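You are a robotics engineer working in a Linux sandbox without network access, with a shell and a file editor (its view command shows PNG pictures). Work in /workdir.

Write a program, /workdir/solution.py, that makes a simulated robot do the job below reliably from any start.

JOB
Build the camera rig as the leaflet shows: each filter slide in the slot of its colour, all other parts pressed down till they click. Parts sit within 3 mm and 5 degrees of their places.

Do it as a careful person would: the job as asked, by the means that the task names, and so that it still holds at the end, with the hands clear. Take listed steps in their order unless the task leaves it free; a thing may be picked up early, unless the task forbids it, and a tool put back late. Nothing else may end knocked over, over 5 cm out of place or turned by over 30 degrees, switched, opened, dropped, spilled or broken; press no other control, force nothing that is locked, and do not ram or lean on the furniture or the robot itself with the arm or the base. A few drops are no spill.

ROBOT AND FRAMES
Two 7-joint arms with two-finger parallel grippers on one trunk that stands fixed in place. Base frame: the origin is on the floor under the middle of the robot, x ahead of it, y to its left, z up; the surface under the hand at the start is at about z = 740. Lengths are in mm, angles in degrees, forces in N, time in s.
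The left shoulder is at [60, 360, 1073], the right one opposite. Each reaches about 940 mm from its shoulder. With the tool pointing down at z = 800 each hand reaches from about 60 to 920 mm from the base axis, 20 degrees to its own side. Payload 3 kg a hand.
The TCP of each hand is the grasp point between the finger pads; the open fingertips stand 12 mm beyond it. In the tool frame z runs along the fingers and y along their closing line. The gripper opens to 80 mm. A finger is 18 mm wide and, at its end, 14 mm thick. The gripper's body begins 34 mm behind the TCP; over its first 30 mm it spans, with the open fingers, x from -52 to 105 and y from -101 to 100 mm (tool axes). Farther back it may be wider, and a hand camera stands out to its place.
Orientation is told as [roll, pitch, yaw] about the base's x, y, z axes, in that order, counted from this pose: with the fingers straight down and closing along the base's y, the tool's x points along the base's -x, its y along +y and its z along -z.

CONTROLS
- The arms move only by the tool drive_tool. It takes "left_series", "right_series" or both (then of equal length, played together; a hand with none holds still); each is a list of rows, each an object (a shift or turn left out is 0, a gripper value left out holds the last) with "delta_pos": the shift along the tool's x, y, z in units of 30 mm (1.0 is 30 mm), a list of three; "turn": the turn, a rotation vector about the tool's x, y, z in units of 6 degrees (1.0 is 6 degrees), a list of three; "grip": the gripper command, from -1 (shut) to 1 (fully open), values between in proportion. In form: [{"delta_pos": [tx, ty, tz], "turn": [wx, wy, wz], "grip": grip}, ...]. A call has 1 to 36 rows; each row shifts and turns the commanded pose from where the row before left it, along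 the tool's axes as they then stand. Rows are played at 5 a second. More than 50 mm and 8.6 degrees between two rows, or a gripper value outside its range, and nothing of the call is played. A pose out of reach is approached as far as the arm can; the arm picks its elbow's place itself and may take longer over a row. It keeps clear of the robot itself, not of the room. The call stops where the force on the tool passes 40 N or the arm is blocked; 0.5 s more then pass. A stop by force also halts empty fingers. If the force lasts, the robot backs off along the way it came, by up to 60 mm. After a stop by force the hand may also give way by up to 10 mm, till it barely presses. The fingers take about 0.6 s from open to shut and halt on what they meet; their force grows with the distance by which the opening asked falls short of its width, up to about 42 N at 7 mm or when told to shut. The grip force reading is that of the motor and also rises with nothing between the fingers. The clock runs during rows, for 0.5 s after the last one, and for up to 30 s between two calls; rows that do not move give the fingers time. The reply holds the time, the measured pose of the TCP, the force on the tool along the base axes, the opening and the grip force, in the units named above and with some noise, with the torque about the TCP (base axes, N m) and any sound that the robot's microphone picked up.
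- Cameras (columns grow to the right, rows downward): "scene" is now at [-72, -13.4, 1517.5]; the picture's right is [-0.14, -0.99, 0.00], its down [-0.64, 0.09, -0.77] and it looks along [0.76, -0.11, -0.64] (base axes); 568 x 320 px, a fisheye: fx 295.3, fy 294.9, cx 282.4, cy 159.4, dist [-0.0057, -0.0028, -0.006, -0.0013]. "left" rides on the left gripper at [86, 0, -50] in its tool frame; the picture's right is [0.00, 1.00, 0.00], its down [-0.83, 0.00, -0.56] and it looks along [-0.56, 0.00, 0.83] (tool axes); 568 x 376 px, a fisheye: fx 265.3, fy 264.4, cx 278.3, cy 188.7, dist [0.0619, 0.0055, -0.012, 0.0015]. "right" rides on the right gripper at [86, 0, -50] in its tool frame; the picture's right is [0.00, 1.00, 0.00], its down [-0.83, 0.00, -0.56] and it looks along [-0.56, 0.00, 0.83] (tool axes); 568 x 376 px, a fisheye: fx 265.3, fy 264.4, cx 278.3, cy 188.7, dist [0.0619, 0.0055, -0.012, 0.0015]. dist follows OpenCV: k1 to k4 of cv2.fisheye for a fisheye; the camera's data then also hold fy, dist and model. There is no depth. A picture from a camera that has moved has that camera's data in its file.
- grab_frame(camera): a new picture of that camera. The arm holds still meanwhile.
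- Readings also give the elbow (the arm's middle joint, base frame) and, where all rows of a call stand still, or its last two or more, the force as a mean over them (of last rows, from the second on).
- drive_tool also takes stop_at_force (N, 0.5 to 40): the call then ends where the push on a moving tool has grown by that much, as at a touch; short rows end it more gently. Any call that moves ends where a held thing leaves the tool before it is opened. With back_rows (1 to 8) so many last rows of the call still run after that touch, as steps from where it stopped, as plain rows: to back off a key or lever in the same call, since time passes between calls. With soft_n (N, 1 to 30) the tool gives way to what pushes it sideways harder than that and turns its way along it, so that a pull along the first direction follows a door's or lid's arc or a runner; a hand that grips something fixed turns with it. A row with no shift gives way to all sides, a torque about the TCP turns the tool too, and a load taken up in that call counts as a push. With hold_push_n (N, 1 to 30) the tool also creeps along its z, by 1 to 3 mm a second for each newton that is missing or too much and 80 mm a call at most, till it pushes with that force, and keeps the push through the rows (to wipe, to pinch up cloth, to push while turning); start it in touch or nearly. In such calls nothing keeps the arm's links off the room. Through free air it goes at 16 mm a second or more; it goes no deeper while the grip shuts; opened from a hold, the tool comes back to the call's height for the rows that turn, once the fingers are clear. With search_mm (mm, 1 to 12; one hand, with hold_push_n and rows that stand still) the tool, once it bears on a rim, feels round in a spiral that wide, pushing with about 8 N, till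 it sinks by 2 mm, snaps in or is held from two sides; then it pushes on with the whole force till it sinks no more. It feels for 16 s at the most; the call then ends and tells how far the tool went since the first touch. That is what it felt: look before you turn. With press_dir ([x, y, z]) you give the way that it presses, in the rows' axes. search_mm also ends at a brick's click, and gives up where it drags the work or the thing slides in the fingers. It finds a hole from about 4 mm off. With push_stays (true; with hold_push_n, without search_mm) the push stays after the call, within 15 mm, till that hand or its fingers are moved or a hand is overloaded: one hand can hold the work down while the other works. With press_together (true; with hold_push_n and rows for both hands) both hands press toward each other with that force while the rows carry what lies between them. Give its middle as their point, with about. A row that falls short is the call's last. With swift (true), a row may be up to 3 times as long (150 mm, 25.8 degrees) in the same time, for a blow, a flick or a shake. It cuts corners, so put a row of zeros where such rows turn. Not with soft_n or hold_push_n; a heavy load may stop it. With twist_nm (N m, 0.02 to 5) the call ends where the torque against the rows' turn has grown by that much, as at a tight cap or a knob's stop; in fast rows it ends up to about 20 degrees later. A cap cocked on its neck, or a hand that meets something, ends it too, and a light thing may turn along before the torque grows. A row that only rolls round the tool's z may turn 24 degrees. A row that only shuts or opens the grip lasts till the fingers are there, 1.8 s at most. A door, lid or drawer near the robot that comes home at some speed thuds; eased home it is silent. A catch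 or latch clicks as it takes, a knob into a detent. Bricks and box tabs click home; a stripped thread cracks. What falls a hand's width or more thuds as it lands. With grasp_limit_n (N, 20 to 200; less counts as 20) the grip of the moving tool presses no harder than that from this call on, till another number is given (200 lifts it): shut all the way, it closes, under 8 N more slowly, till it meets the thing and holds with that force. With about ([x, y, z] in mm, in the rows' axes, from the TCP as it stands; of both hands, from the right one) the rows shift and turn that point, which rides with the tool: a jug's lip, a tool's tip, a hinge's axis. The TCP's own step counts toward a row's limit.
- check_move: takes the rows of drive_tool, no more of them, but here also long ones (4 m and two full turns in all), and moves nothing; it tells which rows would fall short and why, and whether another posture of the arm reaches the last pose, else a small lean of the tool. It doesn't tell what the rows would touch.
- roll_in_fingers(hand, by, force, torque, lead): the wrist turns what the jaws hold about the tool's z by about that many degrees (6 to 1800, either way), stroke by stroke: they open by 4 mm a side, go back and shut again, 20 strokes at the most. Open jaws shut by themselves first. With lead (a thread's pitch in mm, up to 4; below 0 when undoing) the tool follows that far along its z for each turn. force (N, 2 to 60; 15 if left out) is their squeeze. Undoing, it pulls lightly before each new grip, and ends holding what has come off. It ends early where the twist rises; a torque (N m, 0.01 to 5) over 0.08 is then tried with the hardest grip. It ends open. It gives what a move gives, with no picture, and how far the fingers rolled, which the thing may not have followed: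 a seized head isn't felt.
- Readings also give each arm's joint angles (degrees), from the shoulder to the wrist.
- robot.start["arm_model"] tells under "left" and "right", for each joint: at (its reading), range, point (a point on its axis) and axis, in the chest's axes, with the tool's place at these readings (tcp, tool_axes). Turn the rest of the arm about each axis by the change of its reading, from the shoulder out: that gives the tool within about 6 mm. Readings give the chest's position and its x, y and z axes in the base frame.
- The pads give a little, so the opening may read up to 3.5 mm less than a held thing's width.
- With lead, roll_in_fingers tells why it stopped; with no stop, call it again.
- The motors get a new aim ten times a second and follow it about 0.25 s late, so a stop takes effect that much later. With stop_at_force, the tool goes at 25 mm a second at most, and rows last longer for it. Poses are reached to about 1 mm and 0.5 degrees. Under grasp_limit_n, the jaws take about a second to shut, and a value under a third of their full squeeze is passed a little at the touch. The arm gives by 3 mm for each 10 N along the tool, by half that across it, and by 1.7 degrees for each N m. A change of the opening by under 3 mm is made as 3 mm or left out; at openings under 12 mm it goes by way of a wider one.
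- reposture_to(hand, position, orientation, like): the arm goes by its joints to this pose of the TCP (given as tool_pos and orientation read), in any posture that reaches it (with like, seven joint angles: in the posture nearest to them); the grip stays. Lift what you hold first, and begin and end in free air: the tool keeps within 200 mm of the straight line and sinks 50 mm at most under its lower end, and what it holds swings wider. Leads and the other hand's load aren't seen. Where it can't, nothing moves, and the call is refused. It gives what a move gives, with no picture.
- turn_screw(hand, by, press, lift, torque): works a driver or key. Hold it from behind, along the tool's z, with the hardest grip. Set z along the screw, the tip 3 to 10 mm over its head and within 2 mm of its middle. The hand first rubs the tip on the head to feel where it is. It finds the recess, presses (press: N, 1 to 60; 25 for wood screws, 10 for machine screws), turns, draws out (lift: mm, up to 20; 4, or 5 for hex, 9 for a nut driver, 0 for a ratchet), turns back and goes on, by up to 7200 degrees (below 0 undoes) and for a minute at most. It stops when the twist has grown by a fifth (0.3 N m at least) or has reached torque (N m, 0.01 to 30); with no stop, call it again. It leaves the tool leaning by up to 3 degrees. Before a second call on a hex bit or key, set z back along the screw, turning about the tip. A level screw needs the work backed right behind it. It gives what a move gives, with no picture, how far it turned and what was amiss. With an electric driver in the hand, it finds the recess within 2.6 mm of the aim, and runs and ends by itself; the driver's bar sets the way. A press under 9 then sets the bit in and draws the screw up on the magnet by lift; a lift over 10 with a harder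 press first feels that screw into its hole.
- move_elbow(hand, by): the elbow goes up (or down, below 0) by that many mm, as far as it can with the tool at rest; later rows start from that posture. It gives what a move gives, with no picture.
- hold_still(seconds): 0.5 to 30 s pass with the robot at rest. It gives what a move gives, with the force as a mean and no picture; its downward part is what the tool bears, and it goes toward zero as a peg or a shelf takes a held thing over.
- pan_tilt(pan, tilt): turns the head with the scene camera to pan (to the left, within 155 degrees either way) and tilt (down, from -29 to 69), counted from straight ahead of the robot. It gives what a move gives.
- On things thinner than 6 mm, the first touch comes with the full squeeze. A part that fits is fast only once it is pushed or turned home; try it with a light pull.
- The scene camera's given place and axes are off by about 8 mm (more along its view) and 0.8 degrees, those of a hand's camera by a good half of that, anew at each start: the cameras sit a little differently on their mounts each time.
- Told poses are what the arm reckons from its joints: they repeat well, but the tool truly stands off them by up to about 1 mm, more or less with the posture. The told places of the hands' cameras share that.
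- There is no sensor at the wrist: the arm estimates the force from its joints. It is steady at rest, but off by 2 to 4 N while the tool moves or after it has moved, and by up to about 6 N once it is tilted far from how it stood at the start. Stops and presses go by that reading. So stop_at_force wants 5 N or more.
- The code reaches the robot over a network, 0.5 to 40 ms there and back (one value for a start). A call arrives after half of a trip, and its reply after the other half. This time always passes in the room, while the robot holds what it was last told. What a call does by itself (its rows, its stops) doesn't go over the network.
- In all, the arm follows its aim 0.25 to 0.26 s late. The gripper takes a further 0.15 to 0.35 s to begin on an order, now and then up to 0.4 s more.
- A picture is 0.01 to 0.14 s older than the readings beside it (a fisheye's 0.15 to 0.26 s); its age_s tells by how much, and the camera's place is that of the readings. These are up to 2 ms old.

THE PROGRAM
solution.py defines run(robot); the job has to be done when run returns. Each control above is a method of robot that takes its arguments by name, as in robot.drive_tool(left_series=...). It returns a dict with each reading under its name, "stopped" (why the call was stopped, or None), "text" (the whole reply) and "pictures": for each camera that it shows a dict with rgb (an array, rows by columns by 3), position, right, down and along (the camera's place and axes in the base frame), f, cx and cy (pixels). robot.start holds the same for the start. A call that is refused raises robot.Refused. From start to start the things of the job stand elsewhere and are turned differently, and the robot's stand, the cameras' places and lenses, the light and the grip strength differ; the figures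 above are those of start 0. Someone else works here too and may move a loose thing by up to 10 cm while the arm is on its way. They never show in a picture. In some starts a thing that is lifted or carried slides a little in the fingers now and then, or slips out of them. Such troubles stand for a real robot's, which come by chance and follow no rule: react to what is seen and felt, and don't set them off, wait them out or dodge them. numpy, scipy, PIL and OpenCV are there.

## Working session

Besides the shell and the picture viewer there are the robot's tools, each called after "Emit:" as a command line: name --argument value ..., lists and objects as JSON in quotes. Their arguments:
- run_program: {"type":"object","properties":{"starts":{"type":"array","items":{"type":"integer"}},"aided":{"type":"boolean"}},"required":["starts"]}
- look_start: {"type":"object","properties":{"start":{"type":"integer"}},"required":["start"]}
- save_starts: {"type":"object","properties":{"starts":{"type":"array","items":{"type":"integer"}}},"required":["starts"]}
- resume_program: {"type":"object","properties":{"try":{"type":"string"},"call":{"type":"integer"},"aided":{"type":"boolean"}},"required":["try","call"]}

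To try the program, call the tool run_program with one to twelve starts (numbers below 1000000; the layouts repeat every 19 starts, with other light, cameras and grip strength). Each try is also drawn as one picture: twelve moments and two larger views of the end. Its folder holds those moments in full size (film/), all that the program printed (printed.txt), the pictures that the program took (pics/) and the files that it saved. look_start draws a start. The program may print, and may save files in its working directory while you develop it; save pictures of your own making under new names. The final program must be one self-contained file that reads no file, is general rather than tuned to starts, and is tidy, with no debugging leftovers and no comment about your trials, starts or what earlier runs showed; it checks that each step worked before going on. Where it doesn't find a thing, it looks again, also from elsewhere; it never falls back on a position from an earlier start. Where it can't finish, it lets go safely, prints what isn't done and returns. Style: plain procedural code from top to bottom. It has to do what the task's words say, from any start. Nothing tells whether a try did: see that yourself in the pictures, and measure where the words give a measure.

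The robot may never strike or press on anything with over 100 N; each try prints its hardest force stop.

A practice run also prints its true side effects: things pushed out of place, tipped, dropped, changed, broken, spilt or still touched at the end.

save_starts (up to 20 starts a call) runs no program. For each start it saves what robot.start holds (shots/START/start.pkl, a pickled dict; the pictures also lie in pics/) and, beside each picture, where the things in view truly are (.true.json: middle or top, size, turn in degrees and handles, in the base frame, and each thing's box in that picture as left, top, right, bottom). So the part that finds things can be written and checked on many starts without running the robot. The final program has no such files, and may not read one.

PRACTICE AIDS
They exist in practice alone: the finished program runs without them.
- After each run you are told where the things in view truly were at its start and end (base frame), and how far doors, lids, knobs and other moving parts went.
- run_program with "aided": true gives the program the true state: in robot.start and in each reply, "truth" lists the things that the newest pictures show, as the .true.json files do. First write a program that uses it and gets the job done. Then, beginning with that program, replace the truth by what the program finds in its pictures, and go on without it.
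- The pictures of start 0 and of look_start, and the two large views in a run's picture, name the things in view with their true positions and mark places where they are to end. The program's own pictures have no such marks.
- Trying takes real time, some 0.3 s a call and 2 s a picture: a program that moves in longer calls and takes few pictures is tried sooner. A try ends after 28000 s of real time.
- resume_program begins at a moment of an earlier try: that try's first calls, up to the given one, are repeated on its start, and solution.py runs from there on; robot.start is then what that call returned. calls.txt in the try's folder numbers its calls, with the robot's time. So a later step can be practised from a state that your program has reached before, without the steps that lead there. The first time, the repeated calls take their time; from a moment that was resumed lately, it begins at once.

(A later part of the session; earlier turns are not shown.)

Emit:
run_program --starts '[20,26,30,34,35,36,37,38,40,44,47,51]' --aided true

```text
start 20: the program ran to its end; ended at 878 s after 628 calls; force stops 0; side effects: none; picture: runs/018_start20/film.png
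truly, at the start (base frame, mm): camera table stand middle [576.0, -51.0, 764.0], turned 162.0 degrees; orange filter slide middle [603.0, -423.0, 794.0], turned -108.0 degrees; blue filter slide middle [618.0, -378.0, 794.0], turned -108.0 degrees; box camera middle [591.0, 220.0, 768.0], turned 153.0 degrees; block battery middle [817.0, 343.0, 758.0], turned 33.0 degrees; matte box middle [592.0, -238.0, 767.0], turned -107.0 degrees; carrying handle middle [704.0, 103.0, 756.0], turned 9.0 degrees; field monitor middle [742.0, -414.0, 751.0], turned -109.0 degrees; slotted holder middle [611.0, -401.0, 750.0], turned -108.0 degrees
truly, at the end (base frame, mm): camera table stand middle [576.0, -51.0, 764.0], turned 162.0 degrees; orange filter slide middle [478.0, -18.0, 836.0], turned -18.0 degrees; blue filter slide middle [461.0, -12.0, 836.0], turned -18.0 degrees; box camera middle [562.0, -46.0, 821.0], turned 162.0 degrees; block battery middle [673.0, -82.0, 810.0], turned 162.0 degrees; matte box middle [462.0, -13.0, 820.0], turned 162.0 degrees; carrying handle middle [595.0, -57.0, 879.0], turned 162.0 degrees; field monitor middle [568.0, -48.0, 934.0], turned 163.0 degrees; slotted holder middle [611.0, -401.0, 750.0], turned -108.0 degrees
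the camera has left the fingers; trying again
off camera [0.9 0.6] [-10.    0.1  43.6   1. ]
off battery [0.6 0.3] [-102.6    0.3   35.3    1. ]
the right arm finds no free way; trying again
off matte box [1.1 0.3] [111.2  -0.2  35.1   1. ]
the blue slide has left the fingers; trying again
off blue slide [1.6 2.1] [125.   -0.2  47.1   1. ]
off orange slide [0.9 0.8] [104.2  -0.2  47.1   1. ]
off handle [0.5 0.6] [-15.4   0.1 114.5   1. ]
off monitor [0.8 0.6] [  8.3  -0.1 158.7   1. ]
The rig is built.
clock 878.3 calls 628 cpu 165.219403377

start 26: the program ran to its end; ended at 1767 s after 1380 calls; force stops 0; side effects: none; picture: runs/018_start26/film.png
truly, at the start (base frame, mm): camera table stand middle [531.0, -11.0, 764.0], turned 127.0 degrees; orange filter slide middle [677.0, -411.0, 794.0], turned -85.0 degrees; blue filter slide middle [673.0, -363.0, 794.0], turned -85.0 degrees; box camera middle [560.0, 289.0, 768.0], turned -135.0 degrees; block battery middle [761.0, 212.0, 758.0], turned 171.0 degrees; matte box middle [653.0, -241.0, 767.0], turned -104.0 degrees; carrying handle middle [759.0, 60.0, 756.0], turned -104.0 degrees; field monitor middle [783.0, -188.0, 751.0], turned 147.0 degrees; slotted holder middle [675.0, -387.0, 750.0], turned -85.0 degrees
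truly, at the end (base frame, mm): camera table stand middle [531.0, -11.0, 764.0], turned 127.0 degrees; orange filter slide middle [469.0, 70.0, 836.0], turned -53.0 degrees; blue filter slide middle [457.0, 86.0, 836.0], turned -53.0 degrees; box camera middle [522.0, 1.0, 821.0], turned 127.0 degrees; block battery middle [592.0, -92.0, 810.0], turned 127.0 degrees; matte box middle [458.0, 85.0, 820.0], turned 127.0 degrees; carrying handle middle [543.0, -27.0, 879.0], turned 127.0 degrees; field monitor middle [526.0, -5.0, 934.0], turned 127.0 degrees
the camera is not where it was; trying again
off camera [0.4 0.6] [-10.2   0.1  43.    1. ]
the battery did not go home; trying again
the battery did not go home; trying again
the battery did not go home; trying again
off battery [0.7 0.5] [-102.     0.1   35.6    1. ]
off matte box [0.9 0.1] [111.5   0.3  34.8   1. ]
off blue slide [0.6 0.9] [122.7   0.2  47.4   1. ]
off orange slide [0.7 1.1] [103.3   0.5  47.3   1. ]
off handle [0.7 0.7] [-14.9   0.4 114.5   1. ]
off monitor [0.5 0.6] [  8.2  -0.3 158.3   1. ]
The rig is built.
clock 1766.6 calls 1380 cpu 206.721724789

start 30: the program ran to its end; ended at 995 s after 728 calls; force stops 0; side effects: none; picture: runs/018_start30/film.png
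truly, at the start (base frame, mm): camera table stand middle [643.0, -8.0, 764.0], turned -39.0 degrees; orange filter slide middle [745.0, -396.0, 794.0], turned -88.0 degrees; blue filter slide middle [743.0, -348.0, 794.0], turned -88.0 degrees; box camera middle [530.0, 373.0, 768.0], turned 165.0 degrees; block battery middle [431.0, 99.0, 758.0], turned 131.0 degrees; matte box middle [457.0, -265.0, 767.0], turned -56.0 degrees; carrying handle middle [682.0, 268.0, 756.0], turned 45.0 degrees; field monitor middle [516.0, -518.0, 751.0], turned -100.0 degrees; slotted holder middle [744.0, -372.0, 750.0], turned -88.0 degrees; leaflet middle [920.0, 18.0, 873.0], turned -93.0 degrees
truly, at the end (base frame, mm): camera table stand middle [643.0, -8.0, 764.0], turned -39.0 degrees; orange filter slide middle [722.0, -72.0, 836.0], turned -39.0 degrees; blue filter slide middle [737.0, -83.0, 836.0], turned -39.0 degrees; box camera middle [654.0, -17.0, 821.0], turned -39.0 degrees; block battery middle [563.0, 57.0, 810.0], turned 141.0 degrees; matte box middle [736.0, -83.0, 820.0], turned -39.0 degrees; carrying handle middle [627.0, 5.0, 879.0], turned -39.0 degrees; field monitor middle [649.0, -13.0, 934.0], turned -41.0 degrees
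off camera [1.8 0.3] [-9.9 -0.2 44.9  1. ]
the battery is not where it was; trying again
off battery [0.7 0.4] [-101.4    0.1   35.4    1. ]
off matte box [1.  0.4] [112.2  -0.1  35.3   1. ]
off blue slide [1.  1.6] [119.8   0.5  47.7   1. ]
off orange slide [0.3 0.6] [101.9   0.   46.9   1. ]
off handle [1.6 1.2] [-14.3   0.1 115.7   1. ]
off monitor [0.8 1.7] [  8.6   0.4 158.1   1. ]
The rig is built.
clock 995.5 calls 728 cpu 167.833029821

start 34: the program ran to its end; ended at 1738 s after 1098 calls; force stops 0; side effects: none; picture: runs/018_start34/film.png
truly, at the start (base frame, mm): camera table stand middle [521.0, -174.0, 764.0], turned 40.0 degrees; orange filter slide middle [639.0, -505.0, 794.0], turned -73.0 degrees; blue filter slide middle [625.0, -459.0, 794.0], turned -73.0 degrees; box camera middle [555.0, 146.0, 768.0], turned -11.0 degrees; block battery middle [699.0, 258.0, 758.0], turned 37.0 degrees; matte box middle [736.0, -306.0, 767.0], turned 1.0 degrees; carrying handle middle [738.0, 102.0, 756.0], turned -73.0 degrees; field monitor middle [734.0, -94.0, 751.0], turned 141.0 degrees; slotted holder middle [632.0, -482.0, 750.0], turned -73.0 degrees
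truly, at the end (base frame, mm): camera table stand middle [521.0, -174.0, 764.0], turned 40.0 degrees; orange filter slide middle [367.0, 266.0, 743.0], turned -152.0 degrees; blue filter slide middle [614.0, -97.0, 836.0], turned 40.0 degrees; box camera middle [532.0, -165.0, 821.0], turned 40.0 degrees; block battery middle [442.0, -240.0, 810.0], turned -140.0 degrees; matte box middle [613.0, -97.0, 820.0], turned 40.0 degrees; carrying handle middle [738.0, 102.0, 756.0], turned -73.0 degrees; field monitor middle [440.0, 1.0, 751.0], turned -150.0 degrees; slotted holder middle [632.0, -482.0, 750.0], turned -73.0 degrees
the camera is not where it was; trying again
off camera [1.1 0.3] [-10.2   0.3  43.9   1. ]
off battery [0.3 0.3] [-101.9    0.1   35.3    1. ]
off matte box [1.  0.2] [112.1  -0.2  35.2   1. ]
the blue slide has left the fingers; trying again
off blue slide [1.8 0.3] [123.3  -0.6  48.    1. ]
the orange slide has left the fingers; trying again
no hand gets at the orange slide; trying again
no hand gets at the orange slide; trying again
no hand gets at the orange slide; trying again
no hand gets at the orange slide; trying again
no hand gets at the orange slide; trying again
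Not built in: orange slide, handle, monitor
clock 1737.8 calls 1098 cpu 267.4674887

start 35: the program ran to its end; ended at 958 s after 695 calls; force stops 0; side effects: none; picture: runs/018_start35/film.png
truly, at the start (base frame, mm): camera table stand middle [517.0, -2.0, 764.0], turned -153.0 degrees; orange filter slide middle [640.0, -389.0, 794.0], turned -108.0 degrees; blue filter slide middle [655.0, -343.0, 794.0], turned -108.0 degrees; box camera middle [483.0, 283.0, 768.0], turned -162.0 degrees; block battery middle [671.0, 486.0, 758.0], turned -138.0 degrees; matte box middle [587.0, -210.0, 767.0], turned -155.0 degrees; carrying handle middle [803.0, 100.0, 756.0], turned -13.0 degrees; field monitor middle [737.0, -29.0, 751.0], turned -91.0 degrees; slotted holder middle [647.0, -366.0, 750.0], turned -108.0 degrees
truly, at the end (base frame, mm): camera table stand middle [517.0, -2.0, 764.0], turned -153.0 degrees; orange filter slide middle [426.0, -49.0, 836.0], turned -152.0 degrees; blue filter slide middle [409.0, -57.0, 836.0], turned -152.0 degrees; box camera middle [504.0, -8.0, 821.0], turned -153.0 degrees; block battery middle [608.0, 46.0, 810.0], turned -152.0 degrees; matte box middle [410.0, -57.0, 820.0], turned -153.0 degrees; carrying handle middle [535.0, 8.0, 879.0], turned -153.0 degrees; field monitor middle [510.0, -5.0, 934.0], turned -153.0 degrees; slotted holder middle [647.0, -366.0, 750.0], turned -108.0 degrees
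off camera [0.5 0.4] [-10.1  -0.4  43.4   1. ]
the battery cannot be made out in the fingers; trying again
off battery [1.3 0.6] [-102.7   -0.1   35.7    1. ]
off matte box [1.  0.4] [112.6   0.   35.2   1. ]
off blue slide [0.9 2.1] [119.7  -0.4  47.8   1. ]
off orange slide [0.8 0.9] [102.2   0.6  46.6   1. ]
off handle [0.6 1.2] [-14.8   0.6 114.3   1. ]
off monitor [0.6 0.6] [  8.1  -0.3 158.2   1. ]
The rig is built.
clock 958.2 calls 695 cpu 161.013357053

start 36: the program ran to its end; ended at 800 s after 568 calls; force stops 0; side effects: none; picture: runs/018_start36/film.png
truly, at the start (base frame, mm): camera table stand middle [535.0, -41.0, 764.0], turned 7.0 degrees; orange filter slide middle [678.0, -566.0, 794.0], turned -71.0 degrees; blue filter slide middle [662.0, -520.0, 794.0], turned -71.0 degrees; box camera middle [739.0, 143.0, 768.0], turned 84.0 degrees; block battery middle [499.0, 143.0, 758.0], turned 78.0 degrees; matte box middle [673.0, -280.0, 767.0], turned 116.0 degrees; carrying handle middle [615.0, 345.0, 756.0], turned -47.0 degrees; field monitor middle [657.0, -417.0, 751.0], turned -102.0 degrees; leaflet middle [924.0, -150.0, 873.0], turned -90.0 degrees; slotted holder middle [670.0, -543.0, 750.0], turned -71.0 degrees
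truly, at the end (base frame, mm): camera table stand middle [535.0, -41.0, 764.0], turned 7.0 degrees; orange filter slide middle [637.0, -28.0, 836.0], turned 8.0 degrees; blue filter slide middle [656.0, -24.0, 836.0], turned 7.0 degrees; box camera middle [550.0, -39.0, 821.0], turned 8.0 degrees; block battery middle [434.0, -54.0, 810.0], turned -173.0 degrees; matte box middle [655.0, -25.0, 820.0], turned 8.0 degrees; carrying handle middle [515.0, -43.0, 879.0], turned 7.0 degrees; field monitor middle [543.0, -40.0, 934.0], turned 8.0 degrees
off camera [0.7 0.5] [-10.3  -0.4  43.    1. ]
off battery [0.6 0.5] [-101.9   -0.2   35.5    1. ]
off matte box [0.9 0.4] [112.7  -0.6  34.9   1. ]
off blue slide [0.4 0.4] [121.7   0.4  47.1   1. ]
off orange slide [1.1 0.9] [102.1  -0.3  48.    1. ]
off handle [0.7 0.5] [-15.2  -0.4 114.5   1. ]
off monitor [0.4 1. ] [  7.7   0.  158.4   1. ]
The rig is built.
clock 800.1 calls 568 cpu 159.898100593

start 37: the program ran to its end; ended at 895 s after 637 calls; force stops 0; side effects: none; picture: runs/018_start37/film.png
truly, at the start (base frame, mm): camera table stand middle [633.0, 44.0, 764.0], turned -16.0 degrees; orange filter slide middle [547.0, -468.0, 794.0], turned -78.0 degrees; blue filter slide middle [537.0, -421.0, 794.0], turned -78.0 degrees; box camera middle [655.0, 264.0, 768.0], turned 169.0 degrees; block battery middle [814.0, 337.0, 758.0], turned -8.0 degrees; matte box middle [526.0, -267.0, 767.0], turned 98.0 degrees; carrying handle middle [699.0, -138.0, 756.0], turned 120.0 degrees; field monitor middle [684.0, -283.0, 751.0], turned -145.0 degrees; slotted holder middle [542.0, -445.0, 750.0], turned -78.0 degrees
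truly, at the end (base frame, mm): camera table stand middle [633.0, 44.0, 764.0], turned -16.0 degrees; orange filter slide middle [731.0, 16.0, 836.0], turned -16.0 degrees; blue filter slide middle [749.0, 10.0, 836.0], turned -16.0 degrees; box camera middle [647.0, 40.0, 821.0], turned -16.0 degrees; block battery middle [536.0, 72.0, 810.0], turned 164.0 degrees; matte box middle [749.0, 10.0, 820.0], turned -16.0 degrees; carrying handle middle [614.0, 49.0, 879.0], turned -15.0 degrees; field monitor middle [641.0, 42.0, 934.0], turned -16.0 degrees; slotted holder middle [542.0, -445.0, 750.0], turned -78.0 degrees
off camera [0.4 0.2] [-10.1   0.3  43.2   1. ]
off battery [1.6 1.1] [-101.3   -0.2   35.9    1. ]
the stand is not where it was; trying again
off matte box [1.3 0.6] [112.9  -0.2  35.5   1. ]
off blue slide [1.5 2.1] [118.7  -0.   48.    1. ]
off orange slide [0.6 0.8] [101.4   0.3  47.    1. ]
off handle [0.9 0.3] [-14.2   0.1 114.4   1. ]
off monitor [1.2 0.7] [  7.6   0.3 159.2   1. ]
The rig is built.
clock 895.0 calls 637 cpu 168.260865466

start 38: the program ran to its end; ended at 1489 s after 1069 calls; force stops 0; side effects: none; picture: runs/018_start38/film.png
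truly, at the start (base frame, mm): camera table stand middle [554.0, 2.0, 764.0], turned 3.0 degrees; orange filter slide middle [615.0, -493.0, 794.0], turned -83.0 degrees; blue filter slide middle [610.0, -445.0, 794.0], turned -83.0 degrees; box camera middle [470.0, 250.0, 768.0], turned 168.0 degrees; block battery middle [689.0, 312.0, 758.0], turned -146.0 degrees; matte box middle [828.0, -399.0, 767.0], turned 79.0 degrees; carrying handle middle [781.0, -116.0, 756.0], turned 106.0 degrees; field monitor middle [679.0, -268.0, 751.0], turned 161.0 degrees; slotted holder middle [613.0, -469.0, 750.0], turned -83.0 degrees
truly, at the end (base frame, mm): camera table stand middle [554.0, 2.0, 764.0], turned 3.0 degrees; orange filter slide middle [656.0, 7.0, 836.0], turned 3.0 degrees; blue filter slide middle [676.0, 9.0, 836.0], turned 3.0 degrees; box camera middle [569.0, 3.0, 821.0], turned 2.0 degrees; block battery middle [453.0, -2.0, 810.0], turned -177.0 degrees; matte box middle [674.0, 8.0, 820.0], turned 3.0 degrees; carrying handle middle [790.0, -28.0, 756.0], turned 111.0 degrees; field monitor middle [677.0, -265.0, 751.0], turned 158.0 degrees; slotted holder middle [612.0, -469.0, 750.0], turned -84.0 degrees
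off camera [0.6 1. ] [-9.8  0.  42.4  1. ]
off battery [1.  0.5] [-101.6    0.    35.7    1. ]
the matte box has left the fingers; trying again
off matte box [0.9 0.2] [112.1  -0.1  35.2   1. ]
off blue slide [1.2 0.4] [123.1   0.5  46.8   1. ]
the orange slide has left the fingers; trying again
the orange slide has left the fingers; trying again
the orange slide did not go home; trying again
off orange slide [1.  0.6] [102.   -0.7  47.7   1. ]
the handle has left the fingers; trying again
no hand gets at the handle; trying again
no hand gets at the handle; trying again
no hand gets at the handle; trying again
no hand gets at the handle; trying again
no hand gets at the handle; trying again
no hand gets at the handle; trying again
no hand gets at the handle; trying again
no hand gets at the handle; trying again
no hand gets at the handle; trying again
no hand gets at the handle; trying again
no hand gets at the handle; trying again
no hand gets at the handle; trying again
no hand gets at the handle; trying again
no hand gets at the handle; trying again
no hand gets at the handle; trying again
no hand gets at the handle; trying again
no hand gets at the handle; trying again
no hand gets at the handle; trying again
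no hand gets at the handle; trying again
no hand gets at the handle; trying again
no hand gets at the handle; trying again
no hand gets at the handle; trying again
no hand gets at the handle; trying again
no hand gets at the handle; trying again
no hand gets at the handle; trying again
no hand gets at the handle; trying again
no hand gets at the handle; trying again
Not built in: handle, monitor
clock 1489.2 calls 1069 cpu 247.302070951

start 40: the program ran to its end; ended at 807 s after 574 calls; force stops 0; side effects: none; picture: runs/018_start40/film.png
truly, at the start (base frame, mm): camera table stand middle [545.0, -84.0, 764.0], turned 86.0 degrees; orange filter slide middle [575.0, -430.0, 794.0], turned -83.0 degrees; blue filter slide middle [570.0, -383.0, 794.0], turned -83.0 degrees; box camera middle [468.0, 176.0, 768.0], turned 13.0 degrees; block battery middle [827.0, 175.0, 758.0], turned -25.0 degrees; matte box middle [729.0, -127.0, 767.0], turned 111.0 degrees; carrying handle middle [599.0, 190.0, 756.0], turned -85.0 degrees; field monitor middle [815.0, -447.0, 751.0], turned -10.0 degrees; slotted holder middle [572.0, -406.0, 750.0], turned -83.0 degrees; leaflet middle [927.0, -149.0, 873.0], turned -91.0 degrees
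truly, at the end (base frame, mm): camera table stand middle [545.0, -84.0, 764.0], turned 86.0 degrees; orange filter slide middle [552.0, 19.0, 836.0], turned -94.0 degrees; blue filter slide middle [553.0, 38.0, 836.0], turned -93.0 degrees; box camera middle [546.0, -69.0, 821.0], turned 86.0 degrees; block battery middle [539.0, -185.0, 810.0], turned -94.0 degrees; matte box middle [553.0, 36.0, 820.0], turned 86.0 degrees; carrying handle middle [544.0, -104.0, 879.0], turned 86.0 degrees; field monitor middle [546.0, -76.0, 934.0], turned 86.0 degrees; slotted holder middle [572.0, -406.0, 750.0], turned -83.0 degrees
off camera [1.  0.4] [-10.5   0.1  43.6   1. ]
off battery [0.6 0.5] [-101.9   -0.1   35.5    1. ]
off matte box [0.6 0.3] [112.3   0.2  34.8   1. ]
off blue slide [0.7 0.8] [122.9   0.4  47.2   1. ]
off orange slide [0.6 0.8] [103.6  -0.2  47.3   1. ]
off handle [0.4 0.7] [-15.3   0.2 114.3   1. ]
off monitor [0.5 0.3] [  8.1  -0.3 158.4   1. ]
The rig is built.
clock 806.8 calls 574 cpu 150.717574932

start 44: the program ran to its end; ended at 1257 s after 953 calls; force stops 0; side effects: none; picture: runs/018_start44/film.png
truly, at the start (base frame, mm): camera table stand middle [522.0, 258.0, 764.0], turned -137.0 degrees; orange filter slide middle [675.0, -360.0, 794.0], turned -66.0 degrees; blue filter slide middle [655.0, -316.0, 794.0], turned -66.0 degrees; box camera middle [740.0, 145.0, 768.0], turned 92.0 degrees; block battery middle [619.0, 511.0, 758.0], turned 101.0 degrees; matte box middle [566.0, -46.0, 767.0], turned 56.0 degrees; carrying handle middle [720.0, -45.0, 756.0], turned -139.0 degrees; field monitor middle [725.0, -191.0, 751.0], turned 92.0 degrees; slotted holder middle [665.0, -338.0, 750.0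], turned -66.0 degrees
truly, at the end (base frame, mm): camera table stand middle [522.0, 258.0, 764.0], turned -137.0 degrees; orange filter slide middle [447.0, 188.0, 836.0], turned 43.0 degrees; blue filter slide middle [433.0, 175.0, 836.0], turned 43.0 degrees; box camera middle [511.0, 248.0, 821.0], turned -137.0 degrees; block battery middle [597.0, 327.0, 810.0], turned 43.0 degrees; matte box middle [434.0, 176.0, 820.0], turned -137.0 degrees; carrying handle middle [537.0, 271.0, 879.0], turned -137.0 degrees; field monitor middle [516.0, 252.0, 934.0], turned -137.0 degrees
off camera [0.3 0.5] [-9.7  0.5 42.7  1. ]
off battery [0.6 0.2] [-102.6   -0.2   35.2    1. ]
off matte box [1.3 0.3] [111.6  -0.3  35.5   1. ]
off blue slide [0.5 0.6] [122.7  -0.1  47.1   1. ]
off orange slide [1.  0.9] [103.4   0.5  47.8   1. ]
off handle [1.7 1. ] [-13.5   0.2 114.5   1. ]
the monitor did not go home; trying again
the monitor did not go home; trying again
the monitor did not go home; trying again
off monitor [0.6 0.6] [  7.9   0.1 158.6   1. ]
The rig is built.
clock 1257.1 calls 953 cpu 230.88706465

start 47: the program ran to its end; ended at 871 s after 612 calls; force stops 0; side effects: none; picture: runs/018_start47/film.png
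truly, at the start (base frame, mm): camera table stand middle [624.0, -23.0, 764.0], turned 117.0 degrees; orange filter slide middle [792.0, -411.0, 794.0], turned -56.0 degrees; blue filter slide middle [766.0, -371.0, 794.0], turned -56.0 degrees; box camera middle [505.0, 235.0, 768.0], turned 88.0 degrees; block battery middle [676.0, 344.0, 758.0], turned -112.0 degrees; matte box middle [471.0, -313.0, 767.0], turned -170.0 degrees; carrying handle middle [937.0, 315.0, 756.0], turned -115.0 degrees; field monitor middle [761.0, -265.0, 751.0], turned -179.0 degrees; slotted holder middle [779.0, -391.0, 750.0], turned -56.0 degrees
truly, at the end (base frame, mm): camera table stand middle [624.0, -23.0, 764.0], turned 117.0 degrees; orange filter slide middle [579.0, 68.0, 836.0], turned -64.0 degrees; blue filter slide middle [569.0, 85.0, 836.0], turned -63.0 degrees; box camera middle [617.0, -10.0, 821.0], turned 117.0 degrees; block battery middle [671.0, -115.0, 810.0], turned 117.0 degrees; matte box middle [570.0, 84.0, 820.0], turned 117.0 degrees; carrying handle middle [633.0, -41.0, 879.0], turned 117.0 degrees; field monitor middle [621.0, -16.0, 934.0], turned 117.0 degrees
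off camera [0.8 0.6] [-10.6  -0.5  43.4   1. ]
off battery [0.9 0.2] [-102.8    0.1   35.3    1. ]
off matte box [1.  0.1] [111.8  -0.5  35.    1. ]
off blue slide [0.5 0.6] [122.5   0.3  46.8   1. ]
off orange slide [0.7 1.2] [103.6  -0.7  47.4   1. ]
off handle [0.5 0.7] [-15.    0.4 114.3   1. ]
the right arm finds no free way; trying again
off monitor [0.2 0.5] [  7.8  -0.2 158.1   1. ]
The rig is built.
clock 870.6 calls 612 cpu 161.405684352

start 51: the program ran to its end; ended at 1193 s after 795 calls; force stops 0; side effects: none; picture: runs/018_start51/film.png
truly, at the start (base frame, mm): camera table stand middle [667.0, -49.0, 764.0], turned -124.0 degrees; orange filter slide middle [638.0, -313.0, 794.0], turned -87.0 degrees; blue filter slide middle [636.0, -265.0, 794.0], turned -87.0 degrees; box camera middle [562.0, 426.0, 768.0], turned 53.0 degrees; block battery middle [685.0, 232.0, 758.0], turned 23.0 degrees; matte box middle [953.0, -269.0, 767.0], turned 12.0 degrees; carrying handle middle [839.0, 270.0, 756.0], turned -24.0 degrees; field monitor middle [869.0, -93.0, 751.0], turned -64.0 degrees; slotted holder middle [637.0, -289.0, 750.0], turned -87.0 degrees
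truly, at the end (base frame, mm): camera table stand middle [667.0, -49.0, 764.0], turned -124.0 degrees; orange filter slide middle [611.0, -135.0, 836.0], turned -123.0 degrees; blue filter slide middle [600.0, -150.0, 836.0], turned -123.0 degrees; box camera middle [659.0, -62.0, 821.0], turned -123.0 degrees; block battery middle [723.0, 36.0, 810.0], turned 57.0 degrees; matte box middle [600.0, -150.0, 820.0], turned -123.0 degrees; carrying handle middle [678.0, -33.0, 879.0], turned -124.0 degrees; field monitor middle [662.0, -56.0, 934.0], turned -124.0 degrees
off camera [0.4 0.2] [-10.3  -0.3  43.4   1. ]
the battery has shifted in the fingers; trying again
the battery is not where it was; trying again
the battery has shifted in the fingers; trying again
off battery [0.9 0.3] [-101.3    0.5   35.4    1. ]
off matte box [0.8 0.3] [112.1   0.   35.    1. ]
off blue slide [1.1 1.6] [119.4   0.1  46.8   1. ]
off orange slide [0.7 1. ] [101.5  -0.1  46.6   1. ]
the handle has left the fingers; trying again
the handle has left the fingers; trying again
off handle [0.8 1. ] [-15.1   0.8 114.5   1. ]
the right arm finds no free way; trying again
off monitor [1.1 0.1] [  8.9   0.1 158.6   1. ]
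The rig is built.
clock 1192.6 calls 795 cpu 260.677608614
```

```bash
cd /workdir; cp -r src src_v18; grep -vE "drive_tool \{\}  pos|calib" runs/018_start34/log.txt | awk '/off matte/{f=1} f' | head -90 | cut -c1-200
```

```text
off matte box [1.  0.2] [112.1  -0.2  35.2   1. ]
   #351 t507 >> locate blue slide
   #364 find blue slide True 1.40/1.39 1 places [ 625.7 -458.6  794.9] err [0.7 0.4 0.9] tilt 0
   route blue slide 16 cost 4.6 right [ 0.  0. 94.] o49 c2.2 -> right [ 0.  0. 94.] o49 c2.4 tilt 0
   #364 t528 >> pick_up blue slide
   #367 t533 right drive_tool {} grip pos [ 625.7 -459.4  929.6] F [0.4 1.  0.7] T [-17.   3. -13.] w 48.8 g 0 | 
   #369 track r blue slide 0.88/0.89 W63 d [-0.6 -0.1  0.1] [ 0.  -0.  -0.1] err [0.  0.3 1. ] tilt 0
   #371 track r blue slide 0.80/0.81 W89 d [-0.3  0.2  0.3] [ 0.  -0.  -0.1] err [-0.3  0.5  1.3] tilt 0
   #372 t538 right drive_tool {'stop_at_force': 10}  pos [ 624.3 -458.7  840.2] F [ 1.6 -0.2  1.9] T [-22.  16.  10.] w 48.8 g 0 | 
   #373 t540 right drive_tool {} grip pos [ 624.4 -458.7  840.5] F [ 1.3 -0.3  2.1] T [-21.   8.   8.] w 27.4 g 31 | 
   #374 t541 LOST in drive_tool [array([ 429.7,  468.4, 1121. ]), array([ 624.7, -458.5,  865.5])] []
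the blue slide has left the fingers; trying again
   #374 t541 >> locate blue slide
   #379 t550 right drive_tool {} grip pos [ 608.5 -432.6  953.5] F [-0.2  1.6  0.1] T [-36.   4.  -1.] w 79.6 g 0 | 
   #386 find blue slide True 1.45/1.42 1 places [ 625.8 -458.6  795.3] err [-0.2  0.4  1.3] tilt 0
   route blue slide 16 cost 4.6 right [ 0.  0. 94.] o49 c2.2 -> right [ 0.  0. 94.] o49 c2.4 tilt 0
   #386 t558 >> pick_up blue slide
   #388 t562 right drive_tool {} grip pos [ 626.3 -458.5  930. ] F [1.3 1.5 1.2] T [-19.  18. -21.] w 48.6 g 0 | 
   #390 track r blue slide 0.85/0.87 W63 d [-0.2 -0.3 -0.1] [ 0.1 -0.1 -0.1] err [-0.4  0.1  1.2] tilt 0
   #392 track r blue slide 0.78/0.81 W89 d [-0.4 -0.1 -0. ] [ 0.1 -0.1 -0.1] err [-0.9  0.   1.1] tilt 0
   #393 t568 right drive_tool {'stop_at_force': 10}  pos [ 624.7 -458.8  839. ] F [1.  0.6 0.1] T [-31.  17.  -6.] w 48.6 g 0 | 
   #394 t569 right drive_tool {} grip pos [ 624.8 -458.8  839.3] F [0.8 0.9 0.3] T [-39.  16. -11.] w 27.4 g 31 | 
   #397 track r blue slide 0.66/0.67 W137 d [-0.8 -0.1  0.4] [-0.2 -0.1  0.1] err [-0.2  0.7  1.6] tilt 0
   route blue slide 1 cost 2.8 right [ 0. -0. 93.] o49 c0.0 -> right [ 0. -0. 93.] o49 c2.8 tilt 0
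   #397 t572 >> set_in blue slide
   #406 track lr stand 0.41/0.42 W478+244 d [-0.6 -0.4 -0.8] [ 0.   0.  -0.3] err [-1.6 -0.8  0.6] tilt 0
   #406 track lr blue slide 0.53/0.53 W88+139 d [ 0.4  0.3 -4.3] [ 0.4 -0.4  0.1] err [-0.6 -0.9  0.7] tilt 0
   #409 track lr stand 0.40/0.40 W453+224 d [-0.2  0.2 -0.4] [ 0. -0.  0.] err [-1.6 -0.8  0.2] tilt 0
   #409 track lr blue slide 0.54/0.54 W85+140 d [-0.  -0.2 -0.1] [ 0.1 -0.2  0.1] err [-0.2 -0.2  0.6] tilt 0
   height 0.9570795958529743 [ 1.7 -2.2  7.5]
   #436 t618 right drive_tool {} grip pos [614.  -97.2 885.1] F [1.9 0.5 2.7] T [-25.  27.   4.] w 49.2 g 0 | 
   #440 track lr stand 0.47/0.47 W471+466 d [-0.3 -0.4 -0.1] [ 0. -0.  0.] err [-1.6 -1.3  0.2] tilt 0
   #440 track lr blue slide 0.63/0.63 W40+59 d [0.2 0.4 0.1] [ 0.2 -0.2  0.1] err [ 0.4 -0.2  0.9] tilt 0
off blue slide [1.8 0.3] [123.3  -0.6  48.    1. ]
   #440 t621 >> locate orange slide
   #448 t639 right drive_tool {} grip pos [ 625.4 -477.2  958. ] F [0.7 1.  0.8] T [ -1.  48. -14.] w 80.0 g 0 | 
   #455 find orange slide True 1.51/1.51 1 places [ 639.3 -504.4  795.5] err [0.3 0.6 1.5] tilt 0
   route orange slide 20 cost 4.7 right [ 0.  0. 94.] o49 c2.2 -> right [ 0.  0. 94.] o49 c2.4 tilt 0
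   #455 t646 >> pick_up orange slide
   #458 t652 right drive_tool {} grip pos [ 639.3 -505.1  930.3] F [2.2 1.4 0.8] T [-21.  25. -18.] w 49.0 g 0 | 
   #460 track r orange slide 0.68/0.69 W83 d [-0.7 -0.5 -0.1] [ 0.1 -0.   0.1] err [-0.4  0.1  1.4] tilt 0
   #462 track r orange slide 0.66/0.67 W96 d [-0.1 -0.   0.3] [ 0.1 -0.  -0.1] err [-0.5  0.1  1.6] tilt 0
   #463 t657 right drive_tool {'stop_at_force': 10}  pos [ 637.8 -505.2  840.4] F [2.5 2.5 2.1] T [-19.  33.  -5.] w 49.0 g 0 | 
   #464 t658 right drive_tool {} grip pos [ 637.8 -505.1  840.4] F [2.7 2.4 2. ] T [-16.  30.  -5.] w 27.4 g 31 | 
   #467 track r orange slide 0.62/0.63 W133 d [-1.1 -0.2 -0.1] [-0.7 -0.1 -0. ] err [-0.6  0.7  1.3] tilt 0
   route orange slide 1 cost 2.6 right [-0. -0. 94.] o49 c0.0 -> right [-0. -0. 94.] o49 c2.6 tilt 1
   #467 t661 >> set_in orange slide
   #468 t663 LOST in reposture_to [array([ 430.4,  467.4, 1120.8]), array([ 743.3, -551. ,  919.8])] []
the orange slide has left the fingers; trying again
   #468 t663 >> locate orange slide
   #473 t673 right drive_tool {} grip pos [ 626.  -477.5  954.2] F [1.  2.2 1.5] T [-20.  14. -20.] w 79.4 g 0 | 
   #480 find orange slide False 0.09 1 places  
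   #480 find orange slide True 1.58/1.35/1.28 4 places [ 876.2 -527.3  744.1] err [0.2 0.7 1.1] tilt 90
   #490 find orange slide True 1.49/1.49/1.22 1 places [ 876.9 -527.7  743.4] err [0.9 0.3 0.4] tilt 90
   route orange slide 0 NONE
   #490 t695 >> fetch orange slide
   #490 t695 >> draw_near orange slide
   #494 t706 right drive_tool {} grip pos [ 836.2 -507.6  838.1] F [3.1 0.4 1.3] T [-3. 38.  1.] w 0.0 g 25 | 
   #501 t719 right drive_tool {'hold_push_n': 7}  pos [ 788.1 -576.2  760.8] F [3.4 1.  6.5] T [  7.  57. -20.] w 0.0 g 24 | 
   #502 t721 >> locate orange slide
   #507 t730 right drive_tool {} grip pos [ 777.1 -547.3  906.9] F [2.5 1.1 1.1] T [-28.  50. -20.] w 79.8 g 0 | 
   #509 MOVED orange filter slide [876.0, -528.0, 743.0] 26.0 90 -> [790.0, -574.0, 743.0] 31.0 90
   #514 find orange slide True 1.50/1.50/1.22 1 places [ 790.3 -573.   743.4] err [0.3 1.  0.4] tilt 90
   route orange slide 0 NONE
   #514 t737 >> fetch orange slide
   #514 t737 >> draw_near orange slide
   #518 t746 right drive_tool {} grip pos [ 774.1 -551.8  844.3] F [0.9 2.8 1.8] T [-29.  18. -19.] w 0.0 g 24 | 
   #526 t758 right drive_tool {'hold_push_n': 7}  pos [ 750.6 -581.1  760.5] F [3.3 2.8 6.5] T [-13.  37. -14.] w 0.0 g 24 | 
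   #527 t760 >> locate orange slide
   #532 t769 right drive_tool {} grip pos [ 737.4 -547.6  906.9] F [1.  0.6 1.9] T [ -8.   3. -19.] w 80.0 g 0 | 
   #534 MOVED orange filter slide [790.0, -574.0, 743.0] 31.0 90 -> [751.0, -576.0, 743.0] 31.0 90
   #538 find orange slide True 1.56/1.56/1.29 1 places [ 751.  -574.9  743.3] err [-0.   1.1  0.3] tilt 90
   route orange slide 0 NONE
   #538 t775 >> fetch orange slide
   #538 t775 >> draw_near orange slide
   #542 t784 right drive_tool {} grip pos [ 734.7 -554.4  843.4] F [1.8 2.  2.3] T [-24.  13. -26.] w 0.0 g 19 | 
   #549 t795 right drive_tool {'hold_push_n': 7}  pos [ 710.8 -581.2  760.3] F [3.  2.2 7. ] T [ -2.  37. -18.] w 0.0 g 20 | 
   #550 t796 >> locate orange slide
   #555 t805 right drive_tool {} grip pos [ 694.6 -551.3  907.1] F [0.1 1.1 1.7] T [-9. 15.  3.] w 80.0 g 0 | 
   #557 MOVED orange filter slide [751.0, -576.0, 743.0] 31.0 90 -> [712.0, -577.0, 743.0] 31.0 90
   #561 find orange slide True 1.55/1.55/1.26 1 places [ 712.3 -576.5  743.6] err [0.3 0.5 0.6] tilt 90
   route orange slide 1 NONE
   #561 t811 >> fetch orange slide
   #561 t811 >> draw_near orange slide
   #564 t820 right drive_tool {} grip pos [ 695.7 -555.6  844.2] F [2.  1.3 1.7] T [ -8.  40. -13.] w 0.0 g 23 | 
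   #572 t831 right drive_tool {'hold_push_n': 7}  pos [ 672.  -583.4  760.5] F [2.1 3.5 7.6] T [-2. 14. -8.] w 0.0 g 23 | 
   #573 t834 >> locate orange slide
   #578 t842 right drive_tool {} grip pos [ 659.2 -550.1  907. ] F [0.  2.2 0.6] T [-38.  -8.  -3.] w 79.6 g 0 | 
   #580 MOVED orange filter slide [712.0, -577.0, 743.0] 31.0 90 -> [673.0, -578.0, 743.0] 31.0 90
   #584 find orange slide True 1.51/1.50/1.23 1 places [ 673.2 -577.9  743.3] err [0.2 0.1 0.3] tilt 90
```

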